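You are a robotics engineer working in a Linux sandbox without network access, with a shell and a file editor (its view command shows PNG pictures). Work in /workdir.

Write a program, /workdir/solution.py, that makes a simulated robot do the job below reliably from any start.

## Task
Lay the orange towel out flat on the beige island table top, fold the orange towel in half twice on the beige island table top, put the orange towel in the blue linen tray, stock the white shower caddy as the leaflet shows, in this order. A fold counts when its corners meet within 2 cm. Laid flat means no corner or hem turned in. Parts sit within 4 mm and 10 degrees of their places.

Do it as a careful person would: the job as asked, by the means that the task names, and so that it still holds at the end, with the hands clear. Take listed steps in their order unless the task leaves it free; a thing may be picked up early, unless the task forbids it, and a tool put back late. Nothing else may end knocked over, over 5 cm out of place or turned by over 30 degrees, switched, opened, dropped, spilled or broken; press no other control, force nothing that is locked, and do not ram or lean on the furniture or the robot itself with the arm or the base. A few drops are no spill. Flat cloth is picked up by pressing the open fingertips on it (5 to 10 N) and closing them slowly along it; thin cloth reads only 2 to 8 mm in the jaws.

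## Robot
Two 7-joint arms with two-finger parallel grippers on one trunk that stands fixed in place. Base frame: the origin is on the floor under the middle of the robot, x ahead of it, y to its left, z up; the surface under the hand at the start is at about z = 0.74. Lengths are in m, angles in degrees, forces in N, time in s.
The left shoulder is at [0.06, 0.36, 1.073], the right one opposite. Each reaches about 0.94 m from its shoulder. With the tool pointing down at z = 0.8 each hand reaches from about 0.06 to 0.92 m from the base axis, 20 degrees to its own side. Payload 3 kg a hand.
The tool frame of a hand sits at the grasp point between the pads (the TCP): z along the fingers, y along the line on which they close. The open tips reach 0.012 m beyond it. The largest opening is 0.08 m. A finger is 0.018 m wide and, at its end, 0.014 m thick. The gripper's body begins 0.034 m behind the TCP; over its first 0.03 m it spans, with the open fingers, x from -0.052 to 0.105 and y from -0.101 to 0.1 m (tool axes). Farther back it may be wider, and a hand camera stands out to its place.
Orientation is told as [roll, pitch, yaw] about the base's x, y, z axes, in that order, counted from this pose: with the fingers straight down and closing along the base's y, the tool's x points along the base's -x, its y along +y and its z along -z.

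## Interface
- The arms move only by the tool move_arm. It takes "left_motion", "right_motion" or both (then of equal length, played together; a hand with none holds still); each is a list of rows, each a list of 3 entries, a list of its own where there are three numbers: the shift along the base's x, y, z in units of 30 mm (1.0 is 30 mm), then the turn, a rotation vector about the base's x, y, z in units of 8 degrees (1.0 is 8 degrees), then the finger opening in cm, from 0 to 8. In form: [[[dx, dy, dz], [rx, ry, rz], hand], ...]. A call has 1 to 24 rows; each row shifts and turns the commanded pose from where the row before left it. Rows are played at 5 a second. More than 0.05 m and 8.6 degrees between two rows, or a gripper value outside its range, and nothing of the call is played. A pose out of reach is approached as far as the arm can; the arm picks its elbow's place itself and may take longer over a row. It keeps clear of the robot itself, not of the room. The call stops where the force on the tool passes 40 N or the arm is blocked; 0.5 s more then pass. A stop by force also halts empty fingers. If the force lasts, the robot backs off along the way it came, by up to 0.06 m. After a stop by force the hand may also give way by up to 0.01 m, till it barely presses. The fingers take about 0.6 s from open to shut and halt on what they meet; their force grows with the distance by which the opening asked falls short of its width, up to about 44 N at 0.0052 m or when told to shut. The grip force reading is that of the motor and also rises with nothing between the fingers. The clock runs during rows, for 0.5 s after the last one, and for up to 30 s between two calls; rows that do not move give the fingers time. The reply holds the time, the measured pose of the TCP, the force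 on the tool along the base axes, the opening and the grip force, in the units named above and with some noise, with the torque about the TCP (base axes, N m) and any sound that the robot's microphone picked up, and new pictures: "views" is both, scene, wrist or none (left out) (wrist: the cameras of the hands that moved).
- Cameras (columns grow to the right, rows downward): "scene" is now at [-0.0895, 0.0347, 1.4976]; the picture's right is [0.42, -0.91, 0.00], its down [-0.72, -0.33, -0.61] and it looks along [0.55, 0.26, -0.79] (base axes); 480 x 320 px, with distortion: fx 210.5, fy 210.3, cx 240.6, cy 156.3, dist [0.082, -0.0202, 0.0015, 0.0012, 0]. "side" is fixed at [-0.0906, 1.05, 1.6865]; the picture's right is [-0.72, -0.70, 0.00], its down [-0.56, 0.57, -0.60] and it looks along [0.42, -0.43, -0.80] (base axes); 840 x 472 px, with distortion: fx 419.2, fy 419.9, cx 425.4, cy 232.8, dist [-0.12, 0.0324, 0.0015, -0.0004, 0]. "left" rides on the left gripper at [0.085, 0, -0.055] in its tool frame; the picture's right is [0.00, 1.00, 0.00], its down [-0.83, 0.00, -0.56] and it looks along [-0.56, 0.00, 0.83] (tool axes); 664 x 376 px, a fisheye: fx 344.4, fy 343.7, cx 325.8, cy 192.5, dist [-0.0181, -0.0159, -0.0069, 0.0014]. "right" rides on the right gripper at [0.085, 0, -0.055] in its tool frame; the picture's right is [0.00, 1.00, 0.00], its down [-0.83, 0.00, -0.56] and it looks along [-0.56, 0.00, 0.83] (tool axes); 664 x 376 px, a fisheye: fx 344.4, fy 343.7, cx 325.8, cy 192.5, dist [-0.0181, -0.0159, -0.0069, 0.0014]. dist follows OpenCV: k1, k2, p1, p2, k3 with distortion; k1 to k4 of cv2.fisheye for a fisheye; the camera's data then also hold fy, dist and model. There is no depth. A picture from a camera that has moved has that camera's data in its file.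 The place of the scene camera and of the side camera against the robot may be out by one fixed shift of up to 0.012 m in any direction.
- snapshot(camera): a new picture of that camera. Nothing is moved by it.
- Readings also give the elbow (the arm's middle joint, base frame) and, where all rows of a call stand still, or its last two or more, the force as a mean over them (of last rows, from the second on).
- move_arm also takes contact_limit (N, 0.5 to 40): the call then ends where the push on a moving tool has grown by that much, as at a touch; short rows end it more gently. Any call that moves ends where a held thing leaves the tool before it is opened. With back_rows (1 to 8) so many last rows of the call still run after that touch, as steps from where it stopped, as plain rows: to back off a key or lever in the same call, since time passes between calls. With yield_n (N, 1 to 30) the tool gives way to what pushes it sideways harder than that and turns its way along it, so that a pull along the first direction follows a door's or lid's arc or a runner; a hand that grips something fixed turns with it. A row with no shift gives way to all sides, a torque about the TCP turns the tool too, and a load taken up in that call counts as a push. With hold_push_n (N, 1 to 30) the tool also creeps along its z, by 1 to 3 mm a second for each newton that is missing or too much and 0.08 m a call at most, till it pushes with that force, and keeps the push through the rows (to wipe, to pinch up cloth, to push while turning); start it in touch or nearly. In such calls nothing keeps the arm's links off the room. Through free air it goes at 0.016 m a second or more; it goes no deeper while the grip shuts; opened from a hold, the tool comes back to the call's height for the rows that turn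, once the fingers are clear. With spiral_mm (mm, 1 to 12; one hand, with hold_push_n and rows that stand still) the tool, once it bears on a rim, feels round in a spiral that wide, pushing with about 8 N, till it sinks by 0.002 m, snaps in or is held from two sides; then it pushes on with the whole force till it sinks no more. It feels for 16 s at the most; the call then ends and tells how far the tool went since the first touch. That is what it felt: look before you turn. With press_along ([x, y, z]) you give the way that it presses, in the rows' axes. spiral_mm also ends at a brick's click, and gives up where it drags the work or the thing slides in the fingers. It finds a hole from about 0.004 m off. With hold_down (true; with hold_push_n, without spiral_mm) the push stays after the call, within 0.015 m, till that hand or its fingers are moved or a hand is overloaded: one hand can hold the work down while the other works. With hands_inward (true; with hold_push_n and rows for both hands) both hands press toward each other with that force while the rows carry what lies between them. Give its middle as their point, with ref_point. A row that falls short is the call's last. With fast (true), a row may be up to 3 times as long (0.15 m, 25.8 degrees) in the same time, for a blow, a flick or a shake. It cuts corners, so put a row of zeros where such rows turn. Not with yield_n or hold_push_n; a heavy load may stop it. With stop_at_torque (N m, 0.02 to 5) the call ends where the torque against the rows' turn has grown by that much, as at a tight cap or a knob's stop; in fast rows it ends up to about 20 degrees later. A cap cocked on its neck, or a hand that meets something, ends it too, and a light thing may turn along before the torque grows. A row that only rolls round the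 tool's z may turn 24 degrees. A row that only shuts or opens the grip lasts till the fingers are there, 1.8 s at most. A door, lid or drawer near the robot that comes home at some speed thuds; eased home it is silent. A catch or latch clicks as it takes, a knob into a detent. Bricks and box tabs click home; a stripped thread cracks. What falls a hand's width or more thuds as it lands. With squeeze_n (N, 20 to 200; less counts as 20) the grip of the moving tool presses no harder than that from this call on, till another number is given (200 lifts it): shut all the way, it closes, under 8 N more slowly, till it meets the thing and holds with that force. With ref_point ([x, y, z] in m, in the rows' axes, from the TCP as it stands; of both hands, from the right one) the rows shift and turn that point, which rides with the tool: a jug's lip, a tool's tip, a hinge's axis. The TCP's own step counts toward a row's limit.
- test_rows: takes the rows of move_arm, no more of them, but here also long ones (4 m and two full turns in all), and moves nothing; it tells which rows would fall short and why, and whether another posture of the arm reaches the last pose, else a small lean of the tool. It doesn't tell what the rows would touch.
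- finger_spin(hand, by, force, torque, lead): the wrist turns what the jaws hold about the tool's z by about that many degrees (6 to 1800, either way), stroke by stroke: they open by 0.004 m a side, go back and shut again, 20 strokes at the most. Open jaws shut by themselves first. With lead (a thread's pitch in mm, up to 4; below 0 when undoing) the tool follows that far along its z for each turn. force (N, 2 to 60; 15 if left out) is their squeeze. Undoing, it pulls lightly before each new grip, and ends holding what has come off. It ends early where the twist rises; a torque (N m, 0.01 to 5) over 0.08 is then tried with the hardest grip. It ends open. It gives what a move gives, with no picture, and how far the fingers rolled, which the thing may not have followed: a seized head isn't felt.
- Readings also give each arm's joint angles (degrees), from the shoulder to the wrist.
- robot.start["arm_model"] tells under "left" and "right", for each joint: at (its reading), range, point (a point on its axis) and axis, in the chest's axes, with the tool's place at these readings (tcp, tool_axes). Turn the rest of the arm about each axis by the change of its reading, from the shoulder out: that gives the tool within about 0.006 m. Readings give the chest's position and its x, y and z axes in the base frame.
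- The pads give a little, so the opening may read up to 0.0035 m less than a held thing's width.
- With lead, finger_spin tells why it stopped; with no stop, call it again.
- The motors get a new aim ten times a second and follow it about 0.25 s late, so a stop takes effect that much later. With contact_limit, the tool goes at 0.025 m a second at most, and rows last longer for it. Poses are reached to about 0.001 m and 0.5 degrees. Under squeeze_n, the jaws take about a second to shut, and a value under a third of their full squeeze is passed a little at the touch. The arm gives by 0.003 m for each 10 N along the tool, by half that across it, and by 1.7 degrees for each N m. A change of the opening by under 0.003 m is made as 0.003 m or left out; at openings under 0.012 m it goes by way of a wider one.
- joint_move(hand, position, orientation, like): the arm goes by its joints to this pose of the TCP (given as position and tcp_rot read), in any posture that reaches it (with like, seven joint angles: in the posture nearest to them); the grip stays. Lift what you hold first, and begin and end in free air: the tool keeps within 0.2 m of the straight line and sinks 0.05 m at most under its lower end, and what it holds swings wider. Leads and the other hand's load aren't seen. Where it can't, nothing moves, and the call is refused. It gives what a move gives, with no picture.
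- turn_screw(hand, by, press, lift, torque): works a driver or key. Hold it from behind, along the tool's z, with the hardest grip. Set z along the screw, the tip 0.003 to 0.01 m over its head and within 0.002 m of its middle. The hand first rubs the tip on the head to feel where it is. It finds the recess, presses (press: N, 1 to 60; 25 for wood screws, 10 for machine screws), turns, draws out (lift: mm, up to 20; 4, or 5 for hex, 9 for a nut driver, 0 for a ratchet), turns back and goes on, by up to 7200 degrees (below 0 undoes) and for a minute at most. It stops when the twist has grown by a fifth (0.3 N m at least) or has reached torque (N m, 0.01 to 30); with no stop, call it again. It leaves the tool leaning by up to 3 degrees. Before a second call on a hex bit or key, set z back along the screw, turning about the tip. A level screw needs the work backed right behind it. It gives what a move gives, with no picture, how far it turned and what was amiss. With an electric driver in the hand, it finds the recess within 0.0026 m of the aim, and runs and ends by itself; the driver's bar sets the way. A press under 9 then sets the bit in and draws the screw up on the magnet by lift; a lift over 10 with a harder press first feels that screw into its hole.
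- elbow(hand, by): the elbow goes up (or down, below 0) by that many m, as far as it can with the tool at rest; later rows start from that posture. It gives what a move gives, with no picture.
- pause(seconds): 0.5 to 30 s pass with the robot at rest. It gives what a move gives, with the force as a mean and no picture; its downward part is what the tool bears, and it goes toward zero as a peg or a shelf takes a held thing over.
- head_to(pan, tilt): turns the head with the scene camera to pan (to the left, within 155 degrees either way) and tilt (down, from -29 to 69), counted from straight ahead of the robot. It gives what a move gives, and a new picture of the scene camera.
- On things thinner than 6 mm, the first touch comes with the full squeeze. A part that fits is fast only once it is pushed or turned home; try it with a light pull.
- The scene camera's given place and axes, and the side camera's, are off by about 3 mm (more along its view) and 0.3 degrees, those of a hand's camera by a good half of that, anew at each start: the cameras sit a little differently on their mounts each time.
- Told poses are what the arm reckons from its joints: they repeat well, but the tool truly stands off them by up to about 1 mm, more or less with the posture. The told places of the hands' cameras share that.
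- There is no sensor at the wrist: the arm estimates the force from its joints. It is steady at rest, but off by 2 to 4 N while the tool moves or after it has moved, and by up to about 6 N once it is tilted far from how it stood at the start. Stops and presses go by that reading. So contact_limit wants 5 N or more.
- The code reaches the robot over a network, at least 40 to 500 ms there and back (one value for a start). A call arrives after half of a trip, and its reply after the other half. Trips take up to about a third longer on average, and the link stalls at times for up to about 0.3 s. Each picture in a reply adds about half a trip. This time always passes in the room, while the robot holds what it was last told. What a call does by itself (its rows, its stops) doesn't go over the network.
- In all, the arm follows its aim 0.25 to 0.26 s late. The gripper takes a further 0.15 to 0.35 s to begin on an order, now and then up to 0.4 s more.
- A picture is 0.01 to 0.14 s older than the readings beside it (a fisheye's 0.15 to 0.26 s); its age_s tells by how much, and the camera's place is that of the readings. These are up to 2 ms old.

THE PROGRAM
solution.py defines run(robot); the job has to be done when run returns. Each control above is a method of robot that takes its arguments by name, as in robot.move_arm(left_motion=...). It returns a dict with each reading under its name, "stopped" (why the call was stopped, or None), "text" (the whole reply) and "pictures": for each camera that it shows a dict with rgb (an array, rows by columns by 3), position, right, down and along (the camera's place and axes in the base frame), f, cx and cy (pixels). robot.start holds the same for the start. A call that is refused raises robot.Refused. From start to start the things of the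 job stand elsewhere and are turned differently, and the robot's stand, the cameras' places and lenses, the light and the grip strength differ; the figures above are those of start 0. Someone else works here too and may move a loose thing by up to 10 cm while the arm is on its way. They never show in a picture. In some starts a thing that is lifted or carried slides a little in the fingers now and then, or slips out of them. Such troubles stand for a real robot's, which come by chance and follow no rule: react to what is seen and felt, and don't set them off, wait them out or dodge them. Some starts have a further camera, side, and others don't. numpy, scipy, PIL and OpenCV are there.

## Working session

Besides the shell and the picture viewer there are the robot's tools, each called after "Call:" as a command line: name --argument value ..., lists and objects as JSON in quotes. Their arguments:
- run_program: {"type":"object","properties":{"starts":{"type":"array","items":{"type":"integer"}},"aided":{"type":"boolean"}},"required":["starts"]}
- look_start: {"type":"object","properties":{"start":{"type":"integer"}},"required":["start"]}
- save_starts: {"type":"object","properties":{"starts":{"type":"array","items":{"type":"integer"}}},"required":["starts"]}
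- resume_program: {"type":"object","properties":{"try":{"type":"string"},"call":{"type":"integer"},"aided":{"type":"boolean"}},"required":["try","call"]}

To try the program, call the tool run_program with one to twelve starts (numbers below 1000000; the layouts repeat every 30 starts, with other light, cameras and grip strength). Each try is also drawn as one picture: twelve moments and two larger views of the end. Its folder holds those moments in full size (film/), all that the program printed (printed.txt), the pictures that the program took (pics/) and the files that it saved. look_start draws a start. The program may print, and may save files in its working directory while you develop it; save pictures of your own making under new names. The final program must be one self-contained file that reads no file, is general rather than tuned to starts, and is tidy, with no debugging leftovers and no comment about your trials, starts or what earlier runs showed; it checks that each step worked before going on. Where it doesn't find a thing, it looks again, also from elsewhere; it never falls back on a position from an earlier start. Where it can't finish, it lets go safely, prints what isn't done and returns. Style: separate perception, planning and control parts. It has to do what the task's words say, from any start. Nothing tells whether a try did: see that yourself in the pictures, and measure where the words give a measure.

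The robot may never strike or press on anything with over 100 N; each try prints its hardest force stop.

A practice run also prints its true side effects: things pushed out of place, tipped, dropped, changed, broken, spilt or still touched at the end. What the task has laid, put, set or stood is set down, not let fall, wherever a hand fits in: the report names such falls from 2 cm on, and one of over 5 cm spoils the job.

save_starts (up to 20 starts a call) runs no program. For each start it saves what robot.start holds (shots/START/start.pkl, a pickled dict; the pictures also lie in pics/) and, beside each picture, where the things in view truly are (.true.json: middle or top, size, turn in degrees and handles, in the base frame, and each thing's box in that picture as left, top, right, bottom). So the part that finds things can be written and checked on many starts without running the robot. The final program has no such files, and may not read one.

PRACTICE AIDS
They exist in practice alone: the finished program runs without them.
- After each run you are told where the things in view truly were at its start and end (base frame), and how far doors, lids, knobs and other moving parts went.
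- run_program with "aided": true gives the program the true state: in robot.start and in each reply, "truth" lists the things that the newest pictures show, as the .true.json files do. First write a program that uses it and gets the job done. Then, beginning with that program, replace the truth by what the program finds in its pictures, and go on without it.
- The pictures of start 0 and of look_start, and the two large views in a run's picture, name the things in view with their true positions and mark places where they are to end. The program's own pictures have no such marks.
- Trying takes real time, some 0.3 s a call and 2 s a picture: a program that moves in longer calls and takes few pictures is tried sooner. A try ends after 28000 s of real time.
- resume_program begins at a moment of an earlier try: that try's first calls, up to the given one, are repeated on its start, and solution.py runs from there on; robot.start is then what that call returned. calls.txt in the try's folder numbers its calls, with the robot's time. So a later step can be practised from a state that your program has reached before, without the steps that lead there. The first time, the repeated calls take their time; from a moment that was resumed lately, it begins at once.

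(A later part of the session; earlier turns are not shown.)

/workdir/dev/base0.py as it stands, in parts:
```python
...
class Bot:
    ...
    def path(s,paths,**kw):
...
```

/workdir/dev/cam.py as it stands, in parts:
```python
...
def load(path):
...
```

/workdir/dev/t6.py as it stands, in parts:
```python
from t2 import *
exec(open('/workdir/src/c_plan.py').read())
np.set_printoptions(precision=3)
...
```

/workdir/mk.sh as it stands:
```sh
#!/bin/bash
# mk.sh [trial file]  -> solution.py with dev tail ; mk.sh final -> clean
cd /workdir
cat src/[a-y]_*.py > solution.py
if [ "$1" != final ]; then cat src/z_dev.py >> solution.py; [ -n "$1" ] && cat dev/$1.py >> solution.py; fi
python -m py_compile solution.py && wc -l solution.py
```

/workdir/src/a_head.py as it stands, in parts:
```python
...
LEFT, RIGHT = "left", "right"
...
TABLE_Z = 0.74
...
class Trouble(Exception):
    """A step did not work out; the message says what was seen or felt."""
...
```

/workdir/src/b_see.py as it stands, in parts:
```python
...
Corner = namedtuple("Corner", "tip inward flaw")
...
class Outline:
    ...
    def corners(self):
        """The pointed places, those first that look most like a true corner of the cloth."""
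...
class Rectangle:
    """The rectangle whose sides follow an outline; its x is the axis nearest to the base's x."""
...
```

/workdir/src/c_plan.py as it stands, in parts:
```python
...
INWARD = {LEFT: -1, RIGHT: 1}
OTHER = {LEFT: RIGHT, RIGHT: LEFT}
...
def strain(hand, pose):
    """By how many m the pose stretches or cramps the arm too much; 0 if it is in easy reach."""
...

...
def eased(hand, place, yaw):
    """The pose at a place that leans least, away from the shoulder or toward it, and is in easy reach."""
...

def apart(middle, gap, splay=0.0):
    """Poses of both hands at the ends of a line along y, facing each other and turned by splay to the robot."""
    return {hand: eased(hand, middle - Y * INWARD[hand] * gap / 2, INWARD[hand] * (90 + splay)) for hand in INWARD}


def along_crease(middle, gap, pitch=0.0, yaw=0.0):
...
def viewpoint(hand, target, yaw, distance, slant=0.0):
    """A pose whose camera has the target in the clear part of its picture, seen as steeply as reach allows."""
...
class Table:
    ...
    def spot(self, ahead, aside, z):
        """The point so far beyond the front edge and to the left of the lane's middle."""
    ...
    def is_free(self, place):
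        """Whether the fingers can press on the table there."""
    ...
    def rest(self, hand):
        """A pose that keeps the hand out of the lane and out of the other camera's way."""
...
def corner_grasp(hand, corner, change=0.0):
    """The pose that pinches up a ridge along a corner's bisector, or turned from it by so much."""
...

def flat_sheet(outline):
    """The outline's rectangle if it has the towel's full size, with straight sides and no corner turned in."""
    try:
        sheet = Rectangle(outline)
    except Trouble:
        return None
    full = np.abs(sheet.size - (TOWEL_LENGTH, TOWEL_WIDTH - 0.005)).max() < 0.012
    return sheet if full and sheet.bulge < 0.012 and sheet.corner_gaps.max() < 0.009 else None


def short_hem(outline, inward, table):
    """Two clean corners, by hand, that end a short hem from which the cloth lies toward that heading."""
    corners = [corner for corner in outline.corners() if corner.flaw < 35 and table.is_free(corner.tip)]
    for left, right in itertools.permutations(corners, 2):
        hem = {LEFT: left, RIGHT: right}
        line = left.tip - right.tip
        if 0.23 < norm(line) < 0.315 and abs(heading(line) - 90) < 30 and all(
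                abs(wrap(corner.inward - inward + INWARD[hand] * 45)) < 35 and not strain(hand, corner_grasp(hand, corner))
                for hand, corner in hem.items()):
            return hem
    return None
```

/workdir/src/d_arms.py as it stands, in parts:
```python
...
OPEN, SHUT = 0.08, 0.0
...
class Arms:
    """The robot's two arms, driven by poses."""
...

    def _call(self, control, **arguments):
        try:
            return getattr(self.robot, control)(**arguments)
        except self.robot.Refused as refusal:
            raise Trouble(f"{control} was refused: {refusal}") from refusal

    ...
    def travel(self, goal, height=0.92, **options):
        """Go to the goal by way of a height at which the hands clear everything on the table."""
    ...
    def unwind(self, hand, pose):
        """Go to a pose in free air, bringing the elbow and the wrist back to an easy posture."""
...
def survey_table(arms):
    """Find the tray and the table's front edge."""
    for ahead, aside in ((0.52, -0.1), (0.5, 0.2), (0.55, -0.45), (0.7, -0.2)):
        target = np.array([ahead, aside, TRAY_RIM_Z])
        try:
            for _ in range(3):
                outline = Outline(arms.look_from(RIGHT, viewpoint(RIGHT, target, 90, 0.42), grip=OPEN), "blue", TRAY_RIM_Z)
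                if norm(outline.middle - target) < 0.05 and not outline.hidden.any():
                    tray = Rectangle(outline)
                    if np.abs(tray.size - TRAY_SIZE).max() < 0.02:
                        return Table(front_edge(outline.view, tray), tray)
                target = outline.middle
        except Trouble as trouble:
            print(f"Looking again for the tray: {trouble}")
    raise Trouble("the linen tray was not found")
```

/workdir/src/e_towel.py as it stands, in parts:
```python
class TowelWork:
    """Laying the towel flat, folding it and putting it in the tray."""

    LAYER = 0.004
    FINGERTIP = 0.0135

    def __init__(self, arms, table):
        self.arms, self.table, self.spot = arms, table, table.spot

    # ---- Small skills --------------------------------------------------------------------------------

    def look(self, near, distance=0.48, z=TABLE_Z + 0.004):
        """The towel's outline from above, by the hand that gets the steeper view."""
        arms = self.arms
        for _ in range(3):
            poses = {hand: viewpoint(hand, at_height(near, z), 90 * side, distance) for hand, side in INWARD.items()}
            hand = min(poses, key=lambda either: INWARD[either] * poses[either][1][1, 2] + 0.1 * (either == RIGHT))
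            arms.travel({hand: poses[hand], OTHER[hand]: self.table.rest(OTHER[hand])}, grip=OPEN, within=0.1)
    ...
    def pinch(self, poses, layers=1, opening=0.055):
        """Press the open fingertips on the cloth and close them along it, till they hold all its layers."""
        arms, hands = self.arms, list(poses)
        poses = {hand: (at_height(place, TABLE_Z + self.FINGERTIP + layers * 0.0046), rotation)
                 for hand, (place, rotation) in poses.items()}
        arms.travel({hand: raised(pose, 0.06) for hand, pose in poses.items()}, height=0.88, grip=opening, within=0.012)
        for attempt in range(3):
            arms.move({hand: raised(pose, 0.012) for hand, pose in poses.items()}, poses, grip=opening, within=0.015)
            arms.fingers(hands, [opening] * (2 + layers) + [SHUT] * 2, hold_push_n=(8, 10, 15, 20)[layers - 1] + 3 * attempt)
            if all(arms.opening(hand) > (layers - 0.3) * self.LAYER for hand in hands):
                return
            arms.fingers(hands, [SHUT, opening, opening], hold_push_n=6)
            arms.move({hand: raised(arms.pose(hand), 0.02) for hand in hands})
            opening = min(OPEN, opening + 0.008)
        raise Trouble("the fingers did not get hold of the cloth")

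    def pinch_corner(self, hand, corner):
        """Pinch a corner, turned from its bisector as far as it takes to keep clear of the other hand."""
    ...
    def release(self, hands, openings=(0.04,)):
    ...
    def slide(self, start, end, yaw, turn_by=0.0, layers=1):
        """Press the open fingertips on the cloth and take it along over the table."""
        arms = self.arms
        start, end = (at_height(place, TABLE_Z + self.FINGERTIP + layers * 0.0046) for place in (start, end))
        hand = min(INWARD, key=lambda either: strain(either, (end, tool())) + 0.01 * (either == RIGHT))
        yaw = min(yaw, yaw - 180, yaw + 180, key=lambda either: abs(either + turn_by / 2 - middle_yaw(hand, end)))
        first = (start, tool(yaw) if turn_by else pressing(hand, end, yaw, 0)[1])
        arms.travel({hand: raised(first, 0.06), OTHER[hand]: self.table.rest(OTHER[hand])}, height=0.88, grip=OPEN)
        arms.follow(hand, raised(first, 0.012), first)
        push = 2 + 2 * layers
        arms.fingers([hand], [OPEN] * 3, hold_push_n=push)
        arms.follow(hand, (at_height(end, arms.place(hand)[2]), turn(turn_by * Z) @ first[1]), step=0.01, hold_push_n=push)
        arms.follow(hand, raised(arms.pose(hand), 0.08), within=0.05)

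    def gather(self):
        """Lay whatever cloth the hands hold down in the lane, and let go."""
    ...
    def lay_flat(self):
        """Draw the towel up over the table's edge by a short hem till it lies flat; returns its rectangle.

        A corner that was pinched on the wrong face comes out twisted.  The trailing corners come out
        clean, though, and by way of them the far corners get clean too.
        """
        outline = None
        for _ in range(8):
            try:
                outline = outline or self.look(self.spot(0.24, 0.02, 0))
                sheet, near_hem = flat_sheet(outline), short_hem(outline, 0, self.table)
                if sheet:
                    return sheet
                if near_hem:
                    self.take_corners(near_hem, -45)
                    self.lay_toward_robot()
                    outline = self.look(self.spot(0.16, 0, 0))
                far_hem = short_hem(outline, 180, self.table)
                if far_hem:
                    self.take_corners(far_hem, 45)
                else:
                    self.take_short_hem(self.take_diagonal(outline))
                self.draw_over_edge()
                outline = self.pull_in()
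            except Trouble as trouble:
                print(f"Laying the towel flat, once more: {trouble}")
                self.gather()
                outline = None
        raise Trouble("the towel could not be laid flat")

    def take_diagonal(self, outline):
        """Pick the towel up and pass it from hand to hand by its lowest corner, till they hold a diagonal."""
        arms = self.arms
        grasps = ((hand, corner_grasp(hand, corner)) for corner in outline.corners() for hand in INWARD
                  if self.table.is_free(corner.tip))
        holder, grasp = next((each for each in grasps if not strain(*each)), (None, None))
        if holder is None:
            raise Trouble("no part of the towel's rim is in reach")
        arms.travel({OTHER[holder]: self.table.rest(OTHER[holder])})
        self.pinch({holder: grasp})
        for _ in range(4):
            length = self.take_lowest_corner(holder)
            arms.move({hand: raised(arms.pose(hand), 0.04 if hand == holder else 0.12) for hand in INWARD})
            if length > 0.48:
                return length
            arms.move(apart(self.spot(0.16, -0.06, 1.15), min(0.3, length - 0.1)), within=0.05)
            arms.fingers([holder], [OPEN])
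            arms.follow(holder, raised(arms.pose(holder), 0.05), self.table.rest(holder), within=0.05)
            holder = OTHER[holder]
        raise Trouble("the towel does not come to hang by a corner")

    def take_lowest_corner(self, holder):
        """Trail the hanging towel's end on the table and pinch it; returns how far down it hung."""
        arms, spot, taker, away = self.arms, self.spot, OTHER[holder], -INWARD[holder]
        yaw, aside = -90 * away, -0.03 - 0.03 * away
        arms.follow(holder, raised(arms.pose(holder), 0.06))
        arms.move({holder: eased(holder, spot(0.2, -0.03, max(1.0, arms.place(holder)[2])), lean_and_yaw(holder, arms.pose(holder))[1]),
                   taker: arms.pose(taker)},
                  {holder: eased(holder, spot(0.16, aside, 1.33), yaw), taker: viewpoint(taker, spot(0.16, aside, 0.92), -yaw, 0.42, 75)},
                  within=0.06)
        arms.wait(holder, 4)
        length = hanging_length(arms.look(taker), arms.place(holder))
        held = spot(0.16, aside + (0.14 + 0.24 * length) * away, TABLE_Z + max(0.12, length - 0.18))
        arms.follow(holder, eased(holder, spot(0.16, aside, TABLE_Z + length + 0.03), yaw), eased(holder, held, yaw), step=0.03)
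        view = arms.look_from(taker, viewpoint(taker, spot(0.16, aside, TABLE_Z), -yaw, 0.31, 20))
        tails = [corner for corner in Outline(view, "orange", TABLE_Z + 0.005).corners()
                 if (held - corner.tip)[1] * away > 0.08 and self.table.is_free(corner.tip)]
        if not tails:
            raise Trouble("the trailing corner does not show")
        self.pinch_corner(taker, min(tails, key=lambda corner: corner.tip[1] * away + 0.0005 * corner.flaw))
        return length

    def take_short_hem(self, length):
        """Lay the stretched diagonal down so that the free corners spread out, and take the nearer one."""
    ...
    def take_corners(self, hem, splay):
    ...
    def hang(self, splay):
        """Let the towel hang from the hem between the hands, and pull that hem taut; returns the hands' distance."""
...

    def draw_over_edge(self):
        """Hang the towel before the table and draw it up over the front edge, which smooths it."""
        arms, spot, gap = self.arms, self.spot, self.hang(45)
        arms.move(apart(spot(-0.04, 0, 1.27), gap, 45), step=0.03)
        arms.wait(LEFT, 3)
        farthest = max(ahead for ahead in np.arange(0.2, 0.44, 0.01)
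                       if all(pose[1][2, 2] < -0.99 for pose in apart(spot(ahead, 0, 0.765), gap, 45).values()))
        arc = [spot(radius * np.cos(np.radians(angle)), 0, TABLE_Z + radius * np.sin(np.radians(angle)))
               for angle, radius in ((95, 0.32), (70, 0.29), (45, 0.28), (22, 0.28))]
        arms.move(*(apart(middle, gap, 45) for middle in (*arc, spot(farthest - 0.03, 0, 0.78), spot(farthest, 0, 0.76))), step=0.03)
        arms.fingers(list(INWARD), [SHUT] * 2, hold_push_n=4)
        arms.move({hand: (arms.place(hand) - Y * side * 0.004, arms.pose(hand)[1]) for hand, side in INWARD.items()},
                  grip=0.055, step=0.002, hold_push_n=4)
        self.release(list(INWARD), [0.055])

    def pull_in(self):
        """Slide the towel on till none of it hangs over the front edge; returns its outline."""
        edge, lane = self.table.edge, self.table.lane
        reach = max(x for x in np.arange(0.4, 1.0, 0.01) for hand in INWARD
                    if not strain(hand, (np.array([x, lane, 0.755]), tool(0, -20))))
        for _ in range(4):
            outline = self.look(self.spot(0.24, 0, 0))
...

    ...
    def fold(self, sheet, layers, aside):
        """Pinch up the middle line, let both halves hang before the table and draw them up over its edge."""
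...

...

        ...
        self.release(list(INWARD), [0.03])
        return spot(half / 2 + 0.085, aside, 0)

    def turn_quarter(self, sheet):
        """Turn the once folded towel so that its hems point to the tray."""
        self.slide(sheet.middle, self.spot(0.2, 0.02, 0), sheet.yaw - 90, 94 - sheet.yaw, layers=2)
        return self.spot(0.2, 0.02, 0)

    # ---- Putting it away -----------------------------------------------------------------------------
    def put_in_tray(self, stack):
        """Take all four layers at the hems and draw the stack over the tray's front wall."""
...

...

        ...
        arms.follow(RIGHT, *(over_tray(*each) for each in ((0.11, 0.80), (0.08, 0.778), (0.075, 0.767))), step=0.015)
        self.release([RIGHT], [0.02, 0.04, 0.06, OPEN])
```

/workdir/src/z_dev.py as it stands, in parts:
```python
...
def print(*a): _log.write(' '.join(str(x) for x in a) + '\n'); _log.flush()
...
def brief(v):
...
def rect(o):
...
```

View /workdir/tmp/a.png

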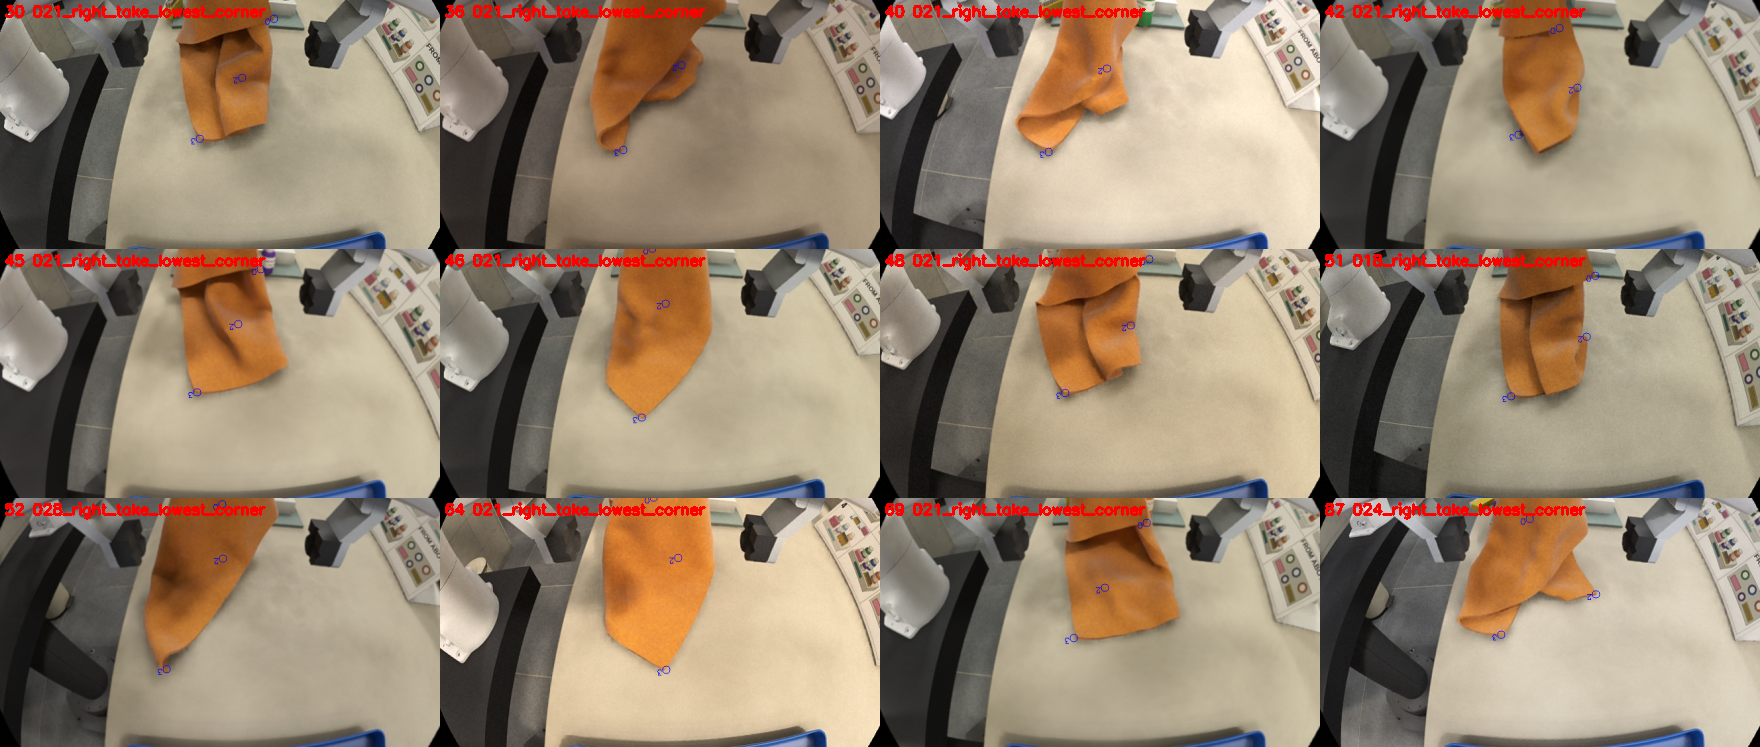

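```bash
cd /workdir && python - <<'E'
import re
p='src/c_plan.py'; s=open(p).read()
s=s.replace('''def apart(middle, gap, splay=0.0):
    """Poses of both hands at the ends of a line along y, facing each other and turned by splay to the robot."""
    return {hand: eased(hand, middle - Y * INWARD[hand] * gap / 2, INWARD[hand] * (90 + splay)) for hand in INWARD}
''','''def apart(middle, gap, splay=0.0):
    """Poses of both hands at the ends of a line along y, facing each other and turned by splay to the robot."""
    return {hand: eased(hand, middle - Y * side * gap / 2, side * (90 + angle))
            for (hand, side), angle in zip(INWARD.items(), np.broadcast_to(splay, 2))}
''')
s=s.replace('''def short_hem(''','''def folded_sheet(outline, size):
    """The outline's rectangle; it must have that size, which it has only if the layers lie true on each other."""
    sheet = Rectangle(outline)
    if np.abs(sheet.size - size).max() > 0.1 or sheet.bulge > 0.1 or sheet.corner_gaps.max() > 0.1:
        raise Trouble(f"the layers do not meet: the towel measures {np.round(sheet.extent, 3)} m")
    return sheet


def short_hem(''')
open(p,'w').write(s)

p='src/e_towel.py'; s=open(p).read()
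s=s.replace('''    # ---- Small skills''','''    def do(self):
        """Lay the towel flat, fold it twice and put it in the tray; where a step fails, begin again."""
        for _ in range(4):
            sheet = self.lay_flat()
            try:
                half = self.turn_quarter(self.fold(sheet, layers=1, aside=0.0))
                return self.put_in_tray(self.fold(half, layers=2, aside=-0.015))
            except Trouble as trouble:
                print(f"Beginning again with the towel: {trouble}")
                self.gather()
        raise Trouble("the towel could not be folded and put in the tray")

    # ---- Small skills''')
s=s.replace("        push = 2 + 2 * layers\n","        push = 7\n")
s=s.replace('''        for _ in range(8):
            try:
                outline = outline or''','''        for _ in range(10):
            try:
                outline = outline or''')
s=s.replace('''                if far_hem:
                    self.take_corners(far_hem, 45)
                else:
                    self.take_short_hem(self.take_diagonal(outline))
                self.draw_over_edge()
''','''                if far_hem:
                    self.take_corners(far_hem, 45)
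                else:
                    self.take_short_hem(self.take_diagonal(outline))
                self.draw_over_edge(45 if far_hem else (45, 0))
''')
s=s.replace('''        grasps = ((hand, corner_grasp(hand, corner)) for corner in outline.corners() for hand in INWARD
                  if self.table.is_free(corner.tip))
        holder, grasp = next((each for each in grasps if not strain(*each)), (None, None))
        if holder is None:
            raise Trouble("no part of the towel's rim is in reach")
        arms.travel({OTHER[holder]: self.table.rest(OTHER[holder])})
        self.pinch({holder: grasp})
''','''        holder, corner = first_hold(outline, self.table)
        arms.travel({OTHER[holder]: self.table.rest(OTHER[holder])})
        self.pinch_corner(holder, corner)
''')
s=s.replace("yaw, aside = -90 * away, -0.03 - 0.03 * away","yaw, aside = -90 * away, -0.015 - 0.095 * away")
s=s.replace("aside + (0.14 + 0.24 * length) * away","aside + (0.16 + 0.38 * length) * away")
s=s.replace("viewpoint(taker, spot(0.16, aside, TABLE_Z), -yaw, 0.31, 20)","viewpoint(taker, spot(0.16, aside + 0.06 * away, TABLE_Z), -yaw, 0.31, 20)")
s=s.replace("corner.tip[1] * away + 0.0005 * corner.flaw","corner.tip[1] * away + 0.0008 * corner.flaw")
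s=s.replace("def draw_over_edge(self):","def draw_over_edge(self, splay):")
a=s.index("def draw_over_edge"); b=s.index("def pull_in")
s=s[:a]+s[a:b].replace("self.hang(45)","self.hang(splay)").replace("gap, 45)","gap, splay)")+s[b:]
s=s.replace('''        return spot(half / 2 + 0.085, aside, 0)
''','''        return self.measure(spot(half / 2 + 0.085, aside, 0), (half, sheet.size[1]), 2 * layers)
''')
s=s.replace('''        return self.spot(0.2, 0.02, 0)
''','''        return self.measure(self.spot(0.2, 0.02, 0), sheet.size[::-1], layers=2)

    def measure(self, near, size, layers):
        return folded_sheet(self.look(near, 0.36, TABLE_Z + self.LAYER * (layers / 2 + 0.5)), size)
''')
s=s.replace('''        self.release([RIGHT], [0.02, 0.04, 0.06, OPEN])
''','''        self.release([RIGHT], [0.02, 0.04, 0.06, OPEN])
        return self.measure(tray.middle, stack.size[::-1], layers=6)
''')
s=s.replace('''        arms, hands = self.arms, list(poses)
''','''        arms, hands = self.arms, list(poses)
''')
s=s.replace('''        for _ in range(3):
            poses = {hand: viewpoint(''','''        for hand in INWARD:
            if arms.is_wound(hand):
                arms.unwind(hand, self.table.rest(hand))
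        for _ in range(3):
            poses = {hand: viewpoint(''')
open(p,'w').write(s)

p='src/c_plan.py'; s=open(p).read()
s=s.replace('''def flat_sheet(''','''def first_hold(outline, table):
    """The hand and the place by which to pick the towel up: the cleanest corner in reach, or else its middle."""
    for corner in (*outline.corners(), Corner(outline.points[::50].mean(0), 0.0, np.inf)):
        for hand in sorted(INWARD, key=lambda either: INWARD[either] * (corner.tip[1] - table.lane + 0.08)):
            if table.is_free(corner.tip) and not strain(hand, corner_grasp(hand, corner)):
                return hand, corner
    raise Trouble("no part of the towel is in reach")


def flat_sheet(''')
open(p,'w').write(s)

p='src/d_arms.py'; s=open(p).read()
s=s.replace('''    def _call(self''','''    def is_wound(self, hand):
        """Whether the elbow has drifted far to a side."""
        return abs(self.reading[hand + "_joint angles"][2]) > 45

    def _call(self''',1)
open(p,'w').write(s)
E
cat > dev/x4.py <<'E'
_look = TowelWork.look
def look(self, *a, **k):
    o = _look(self, *a, **k); rect(o); print('CORNERS', [(c.tip[:2].round(3).tolist(), round(c.inward), round(c.flaw)) for c in o.corners()]); return o
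TowelWork.look = look
_td = TowelWork.take_diagonal
def td(self, *a, **k):
    if SPY[0].last['time'] > 200: raise RuntimeError('enough')
    return _td(self, *a, **k)
TowelWork.take_diagonal = td
def trial(robot):
    arms = Arms(robot); table = survey_table(arms); print(brief(table))
    TowelWork(arms, table).do()
E
./mk.sh x4; python - <<'E'
import pickle,glob
r=pickle.load(open('/workdir/runs/033_start40/'+sorted(__import__('os').path.basename(f) for f in glob.glob('/workdir/runs/033_start40/snap*look.pkl'))[-1],'rb'))
for t in r['truth']: print({k:v for k,v in t.items() if k not in('box',)})
E
```

```text
1405 solution.py
{'name': 'orange towel', 'centre': [0.627, 0.256, 0.743], 'corners': [[0.387, 0.404, 0.743], [0.387, 0.111, 0.743], [0.858, 0.105, 0.75], [0.864, 0.401, 0.749]], 'top_z': 0.75, 'own_corners': [[0.387, 0.111, 0.743], [0.387, 0.404, 0.743], [0.864, 0.401, 0.749], [0.858, 0.105, 0.75]], 'lies_open': 1.0}
{'name': 'beige island table top', 'top': [0.774, 0.435, 0.74], 'size': [1.19, 0.778], 'yaw': -90.0}
{'name': 'blue linen tray', 'top': [0.59, -0.035, 0.744], 'size': [0.214, 0.324], 'yaw': -90.0}
{'name': 'green shampoo bottle', 'centre': [0.628, 0.509, 0.797], 'size': [0.035, 0.035, 0.095], 'yaw': 13.0, 'tilt': 0, 'foot_top_z': [0.75, 0.845]}
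{'name': 'blue shower gel bottle', 'centre': [0.527, 0.764, 0.797], 'size': [0.035, 0.035, 0.095], 'yaw': 76.0, 'tilt': 0, 'foot_top_z': [0.75, 0.845]}
{'name': 'orange lotion bottle', 'centre': [0.475, 0.615, 0.797], 'size': [0.035, 0.035, 0.095], 'yaw': 151.0, 'tilt': 0, 'foot_top_z': [0.75, 0.845]}
{'name': 'purple deodorant bottle', 'centre': [0.535, 0.553, 0.787], 'size': [0.03, 0.03, 0.075], 'yaw': 34.0, 'tilt': 0, 'foot_top_z': [0.75, 0.825]}
{'name': 'pink soap bar', 'centre': [0.451, 0.717, 0.773], 'size': [0.056, 0.022, 0.046], 'yaw': -15.0, 'tilt': 0, 'foot_top_z': [0.75, 0.796]}
{'name': 'yellow nail brush', 'centre': [0.427, 0.548, 0.773], 'size': [0.062, 0.02, 0.046], 'yaw': -139.0, 'tilt': 0, 'foot_top_z': [0.75, 0.796]}
{'name': 'blue linen tray', 'centre': [0.59, -0.035, 0.757], 'size': [0.22, 0.33, 0.035], 'yaw': -90.0, 'tilt': 0, 'foot_top_z': [0.74, 0.775]}
```

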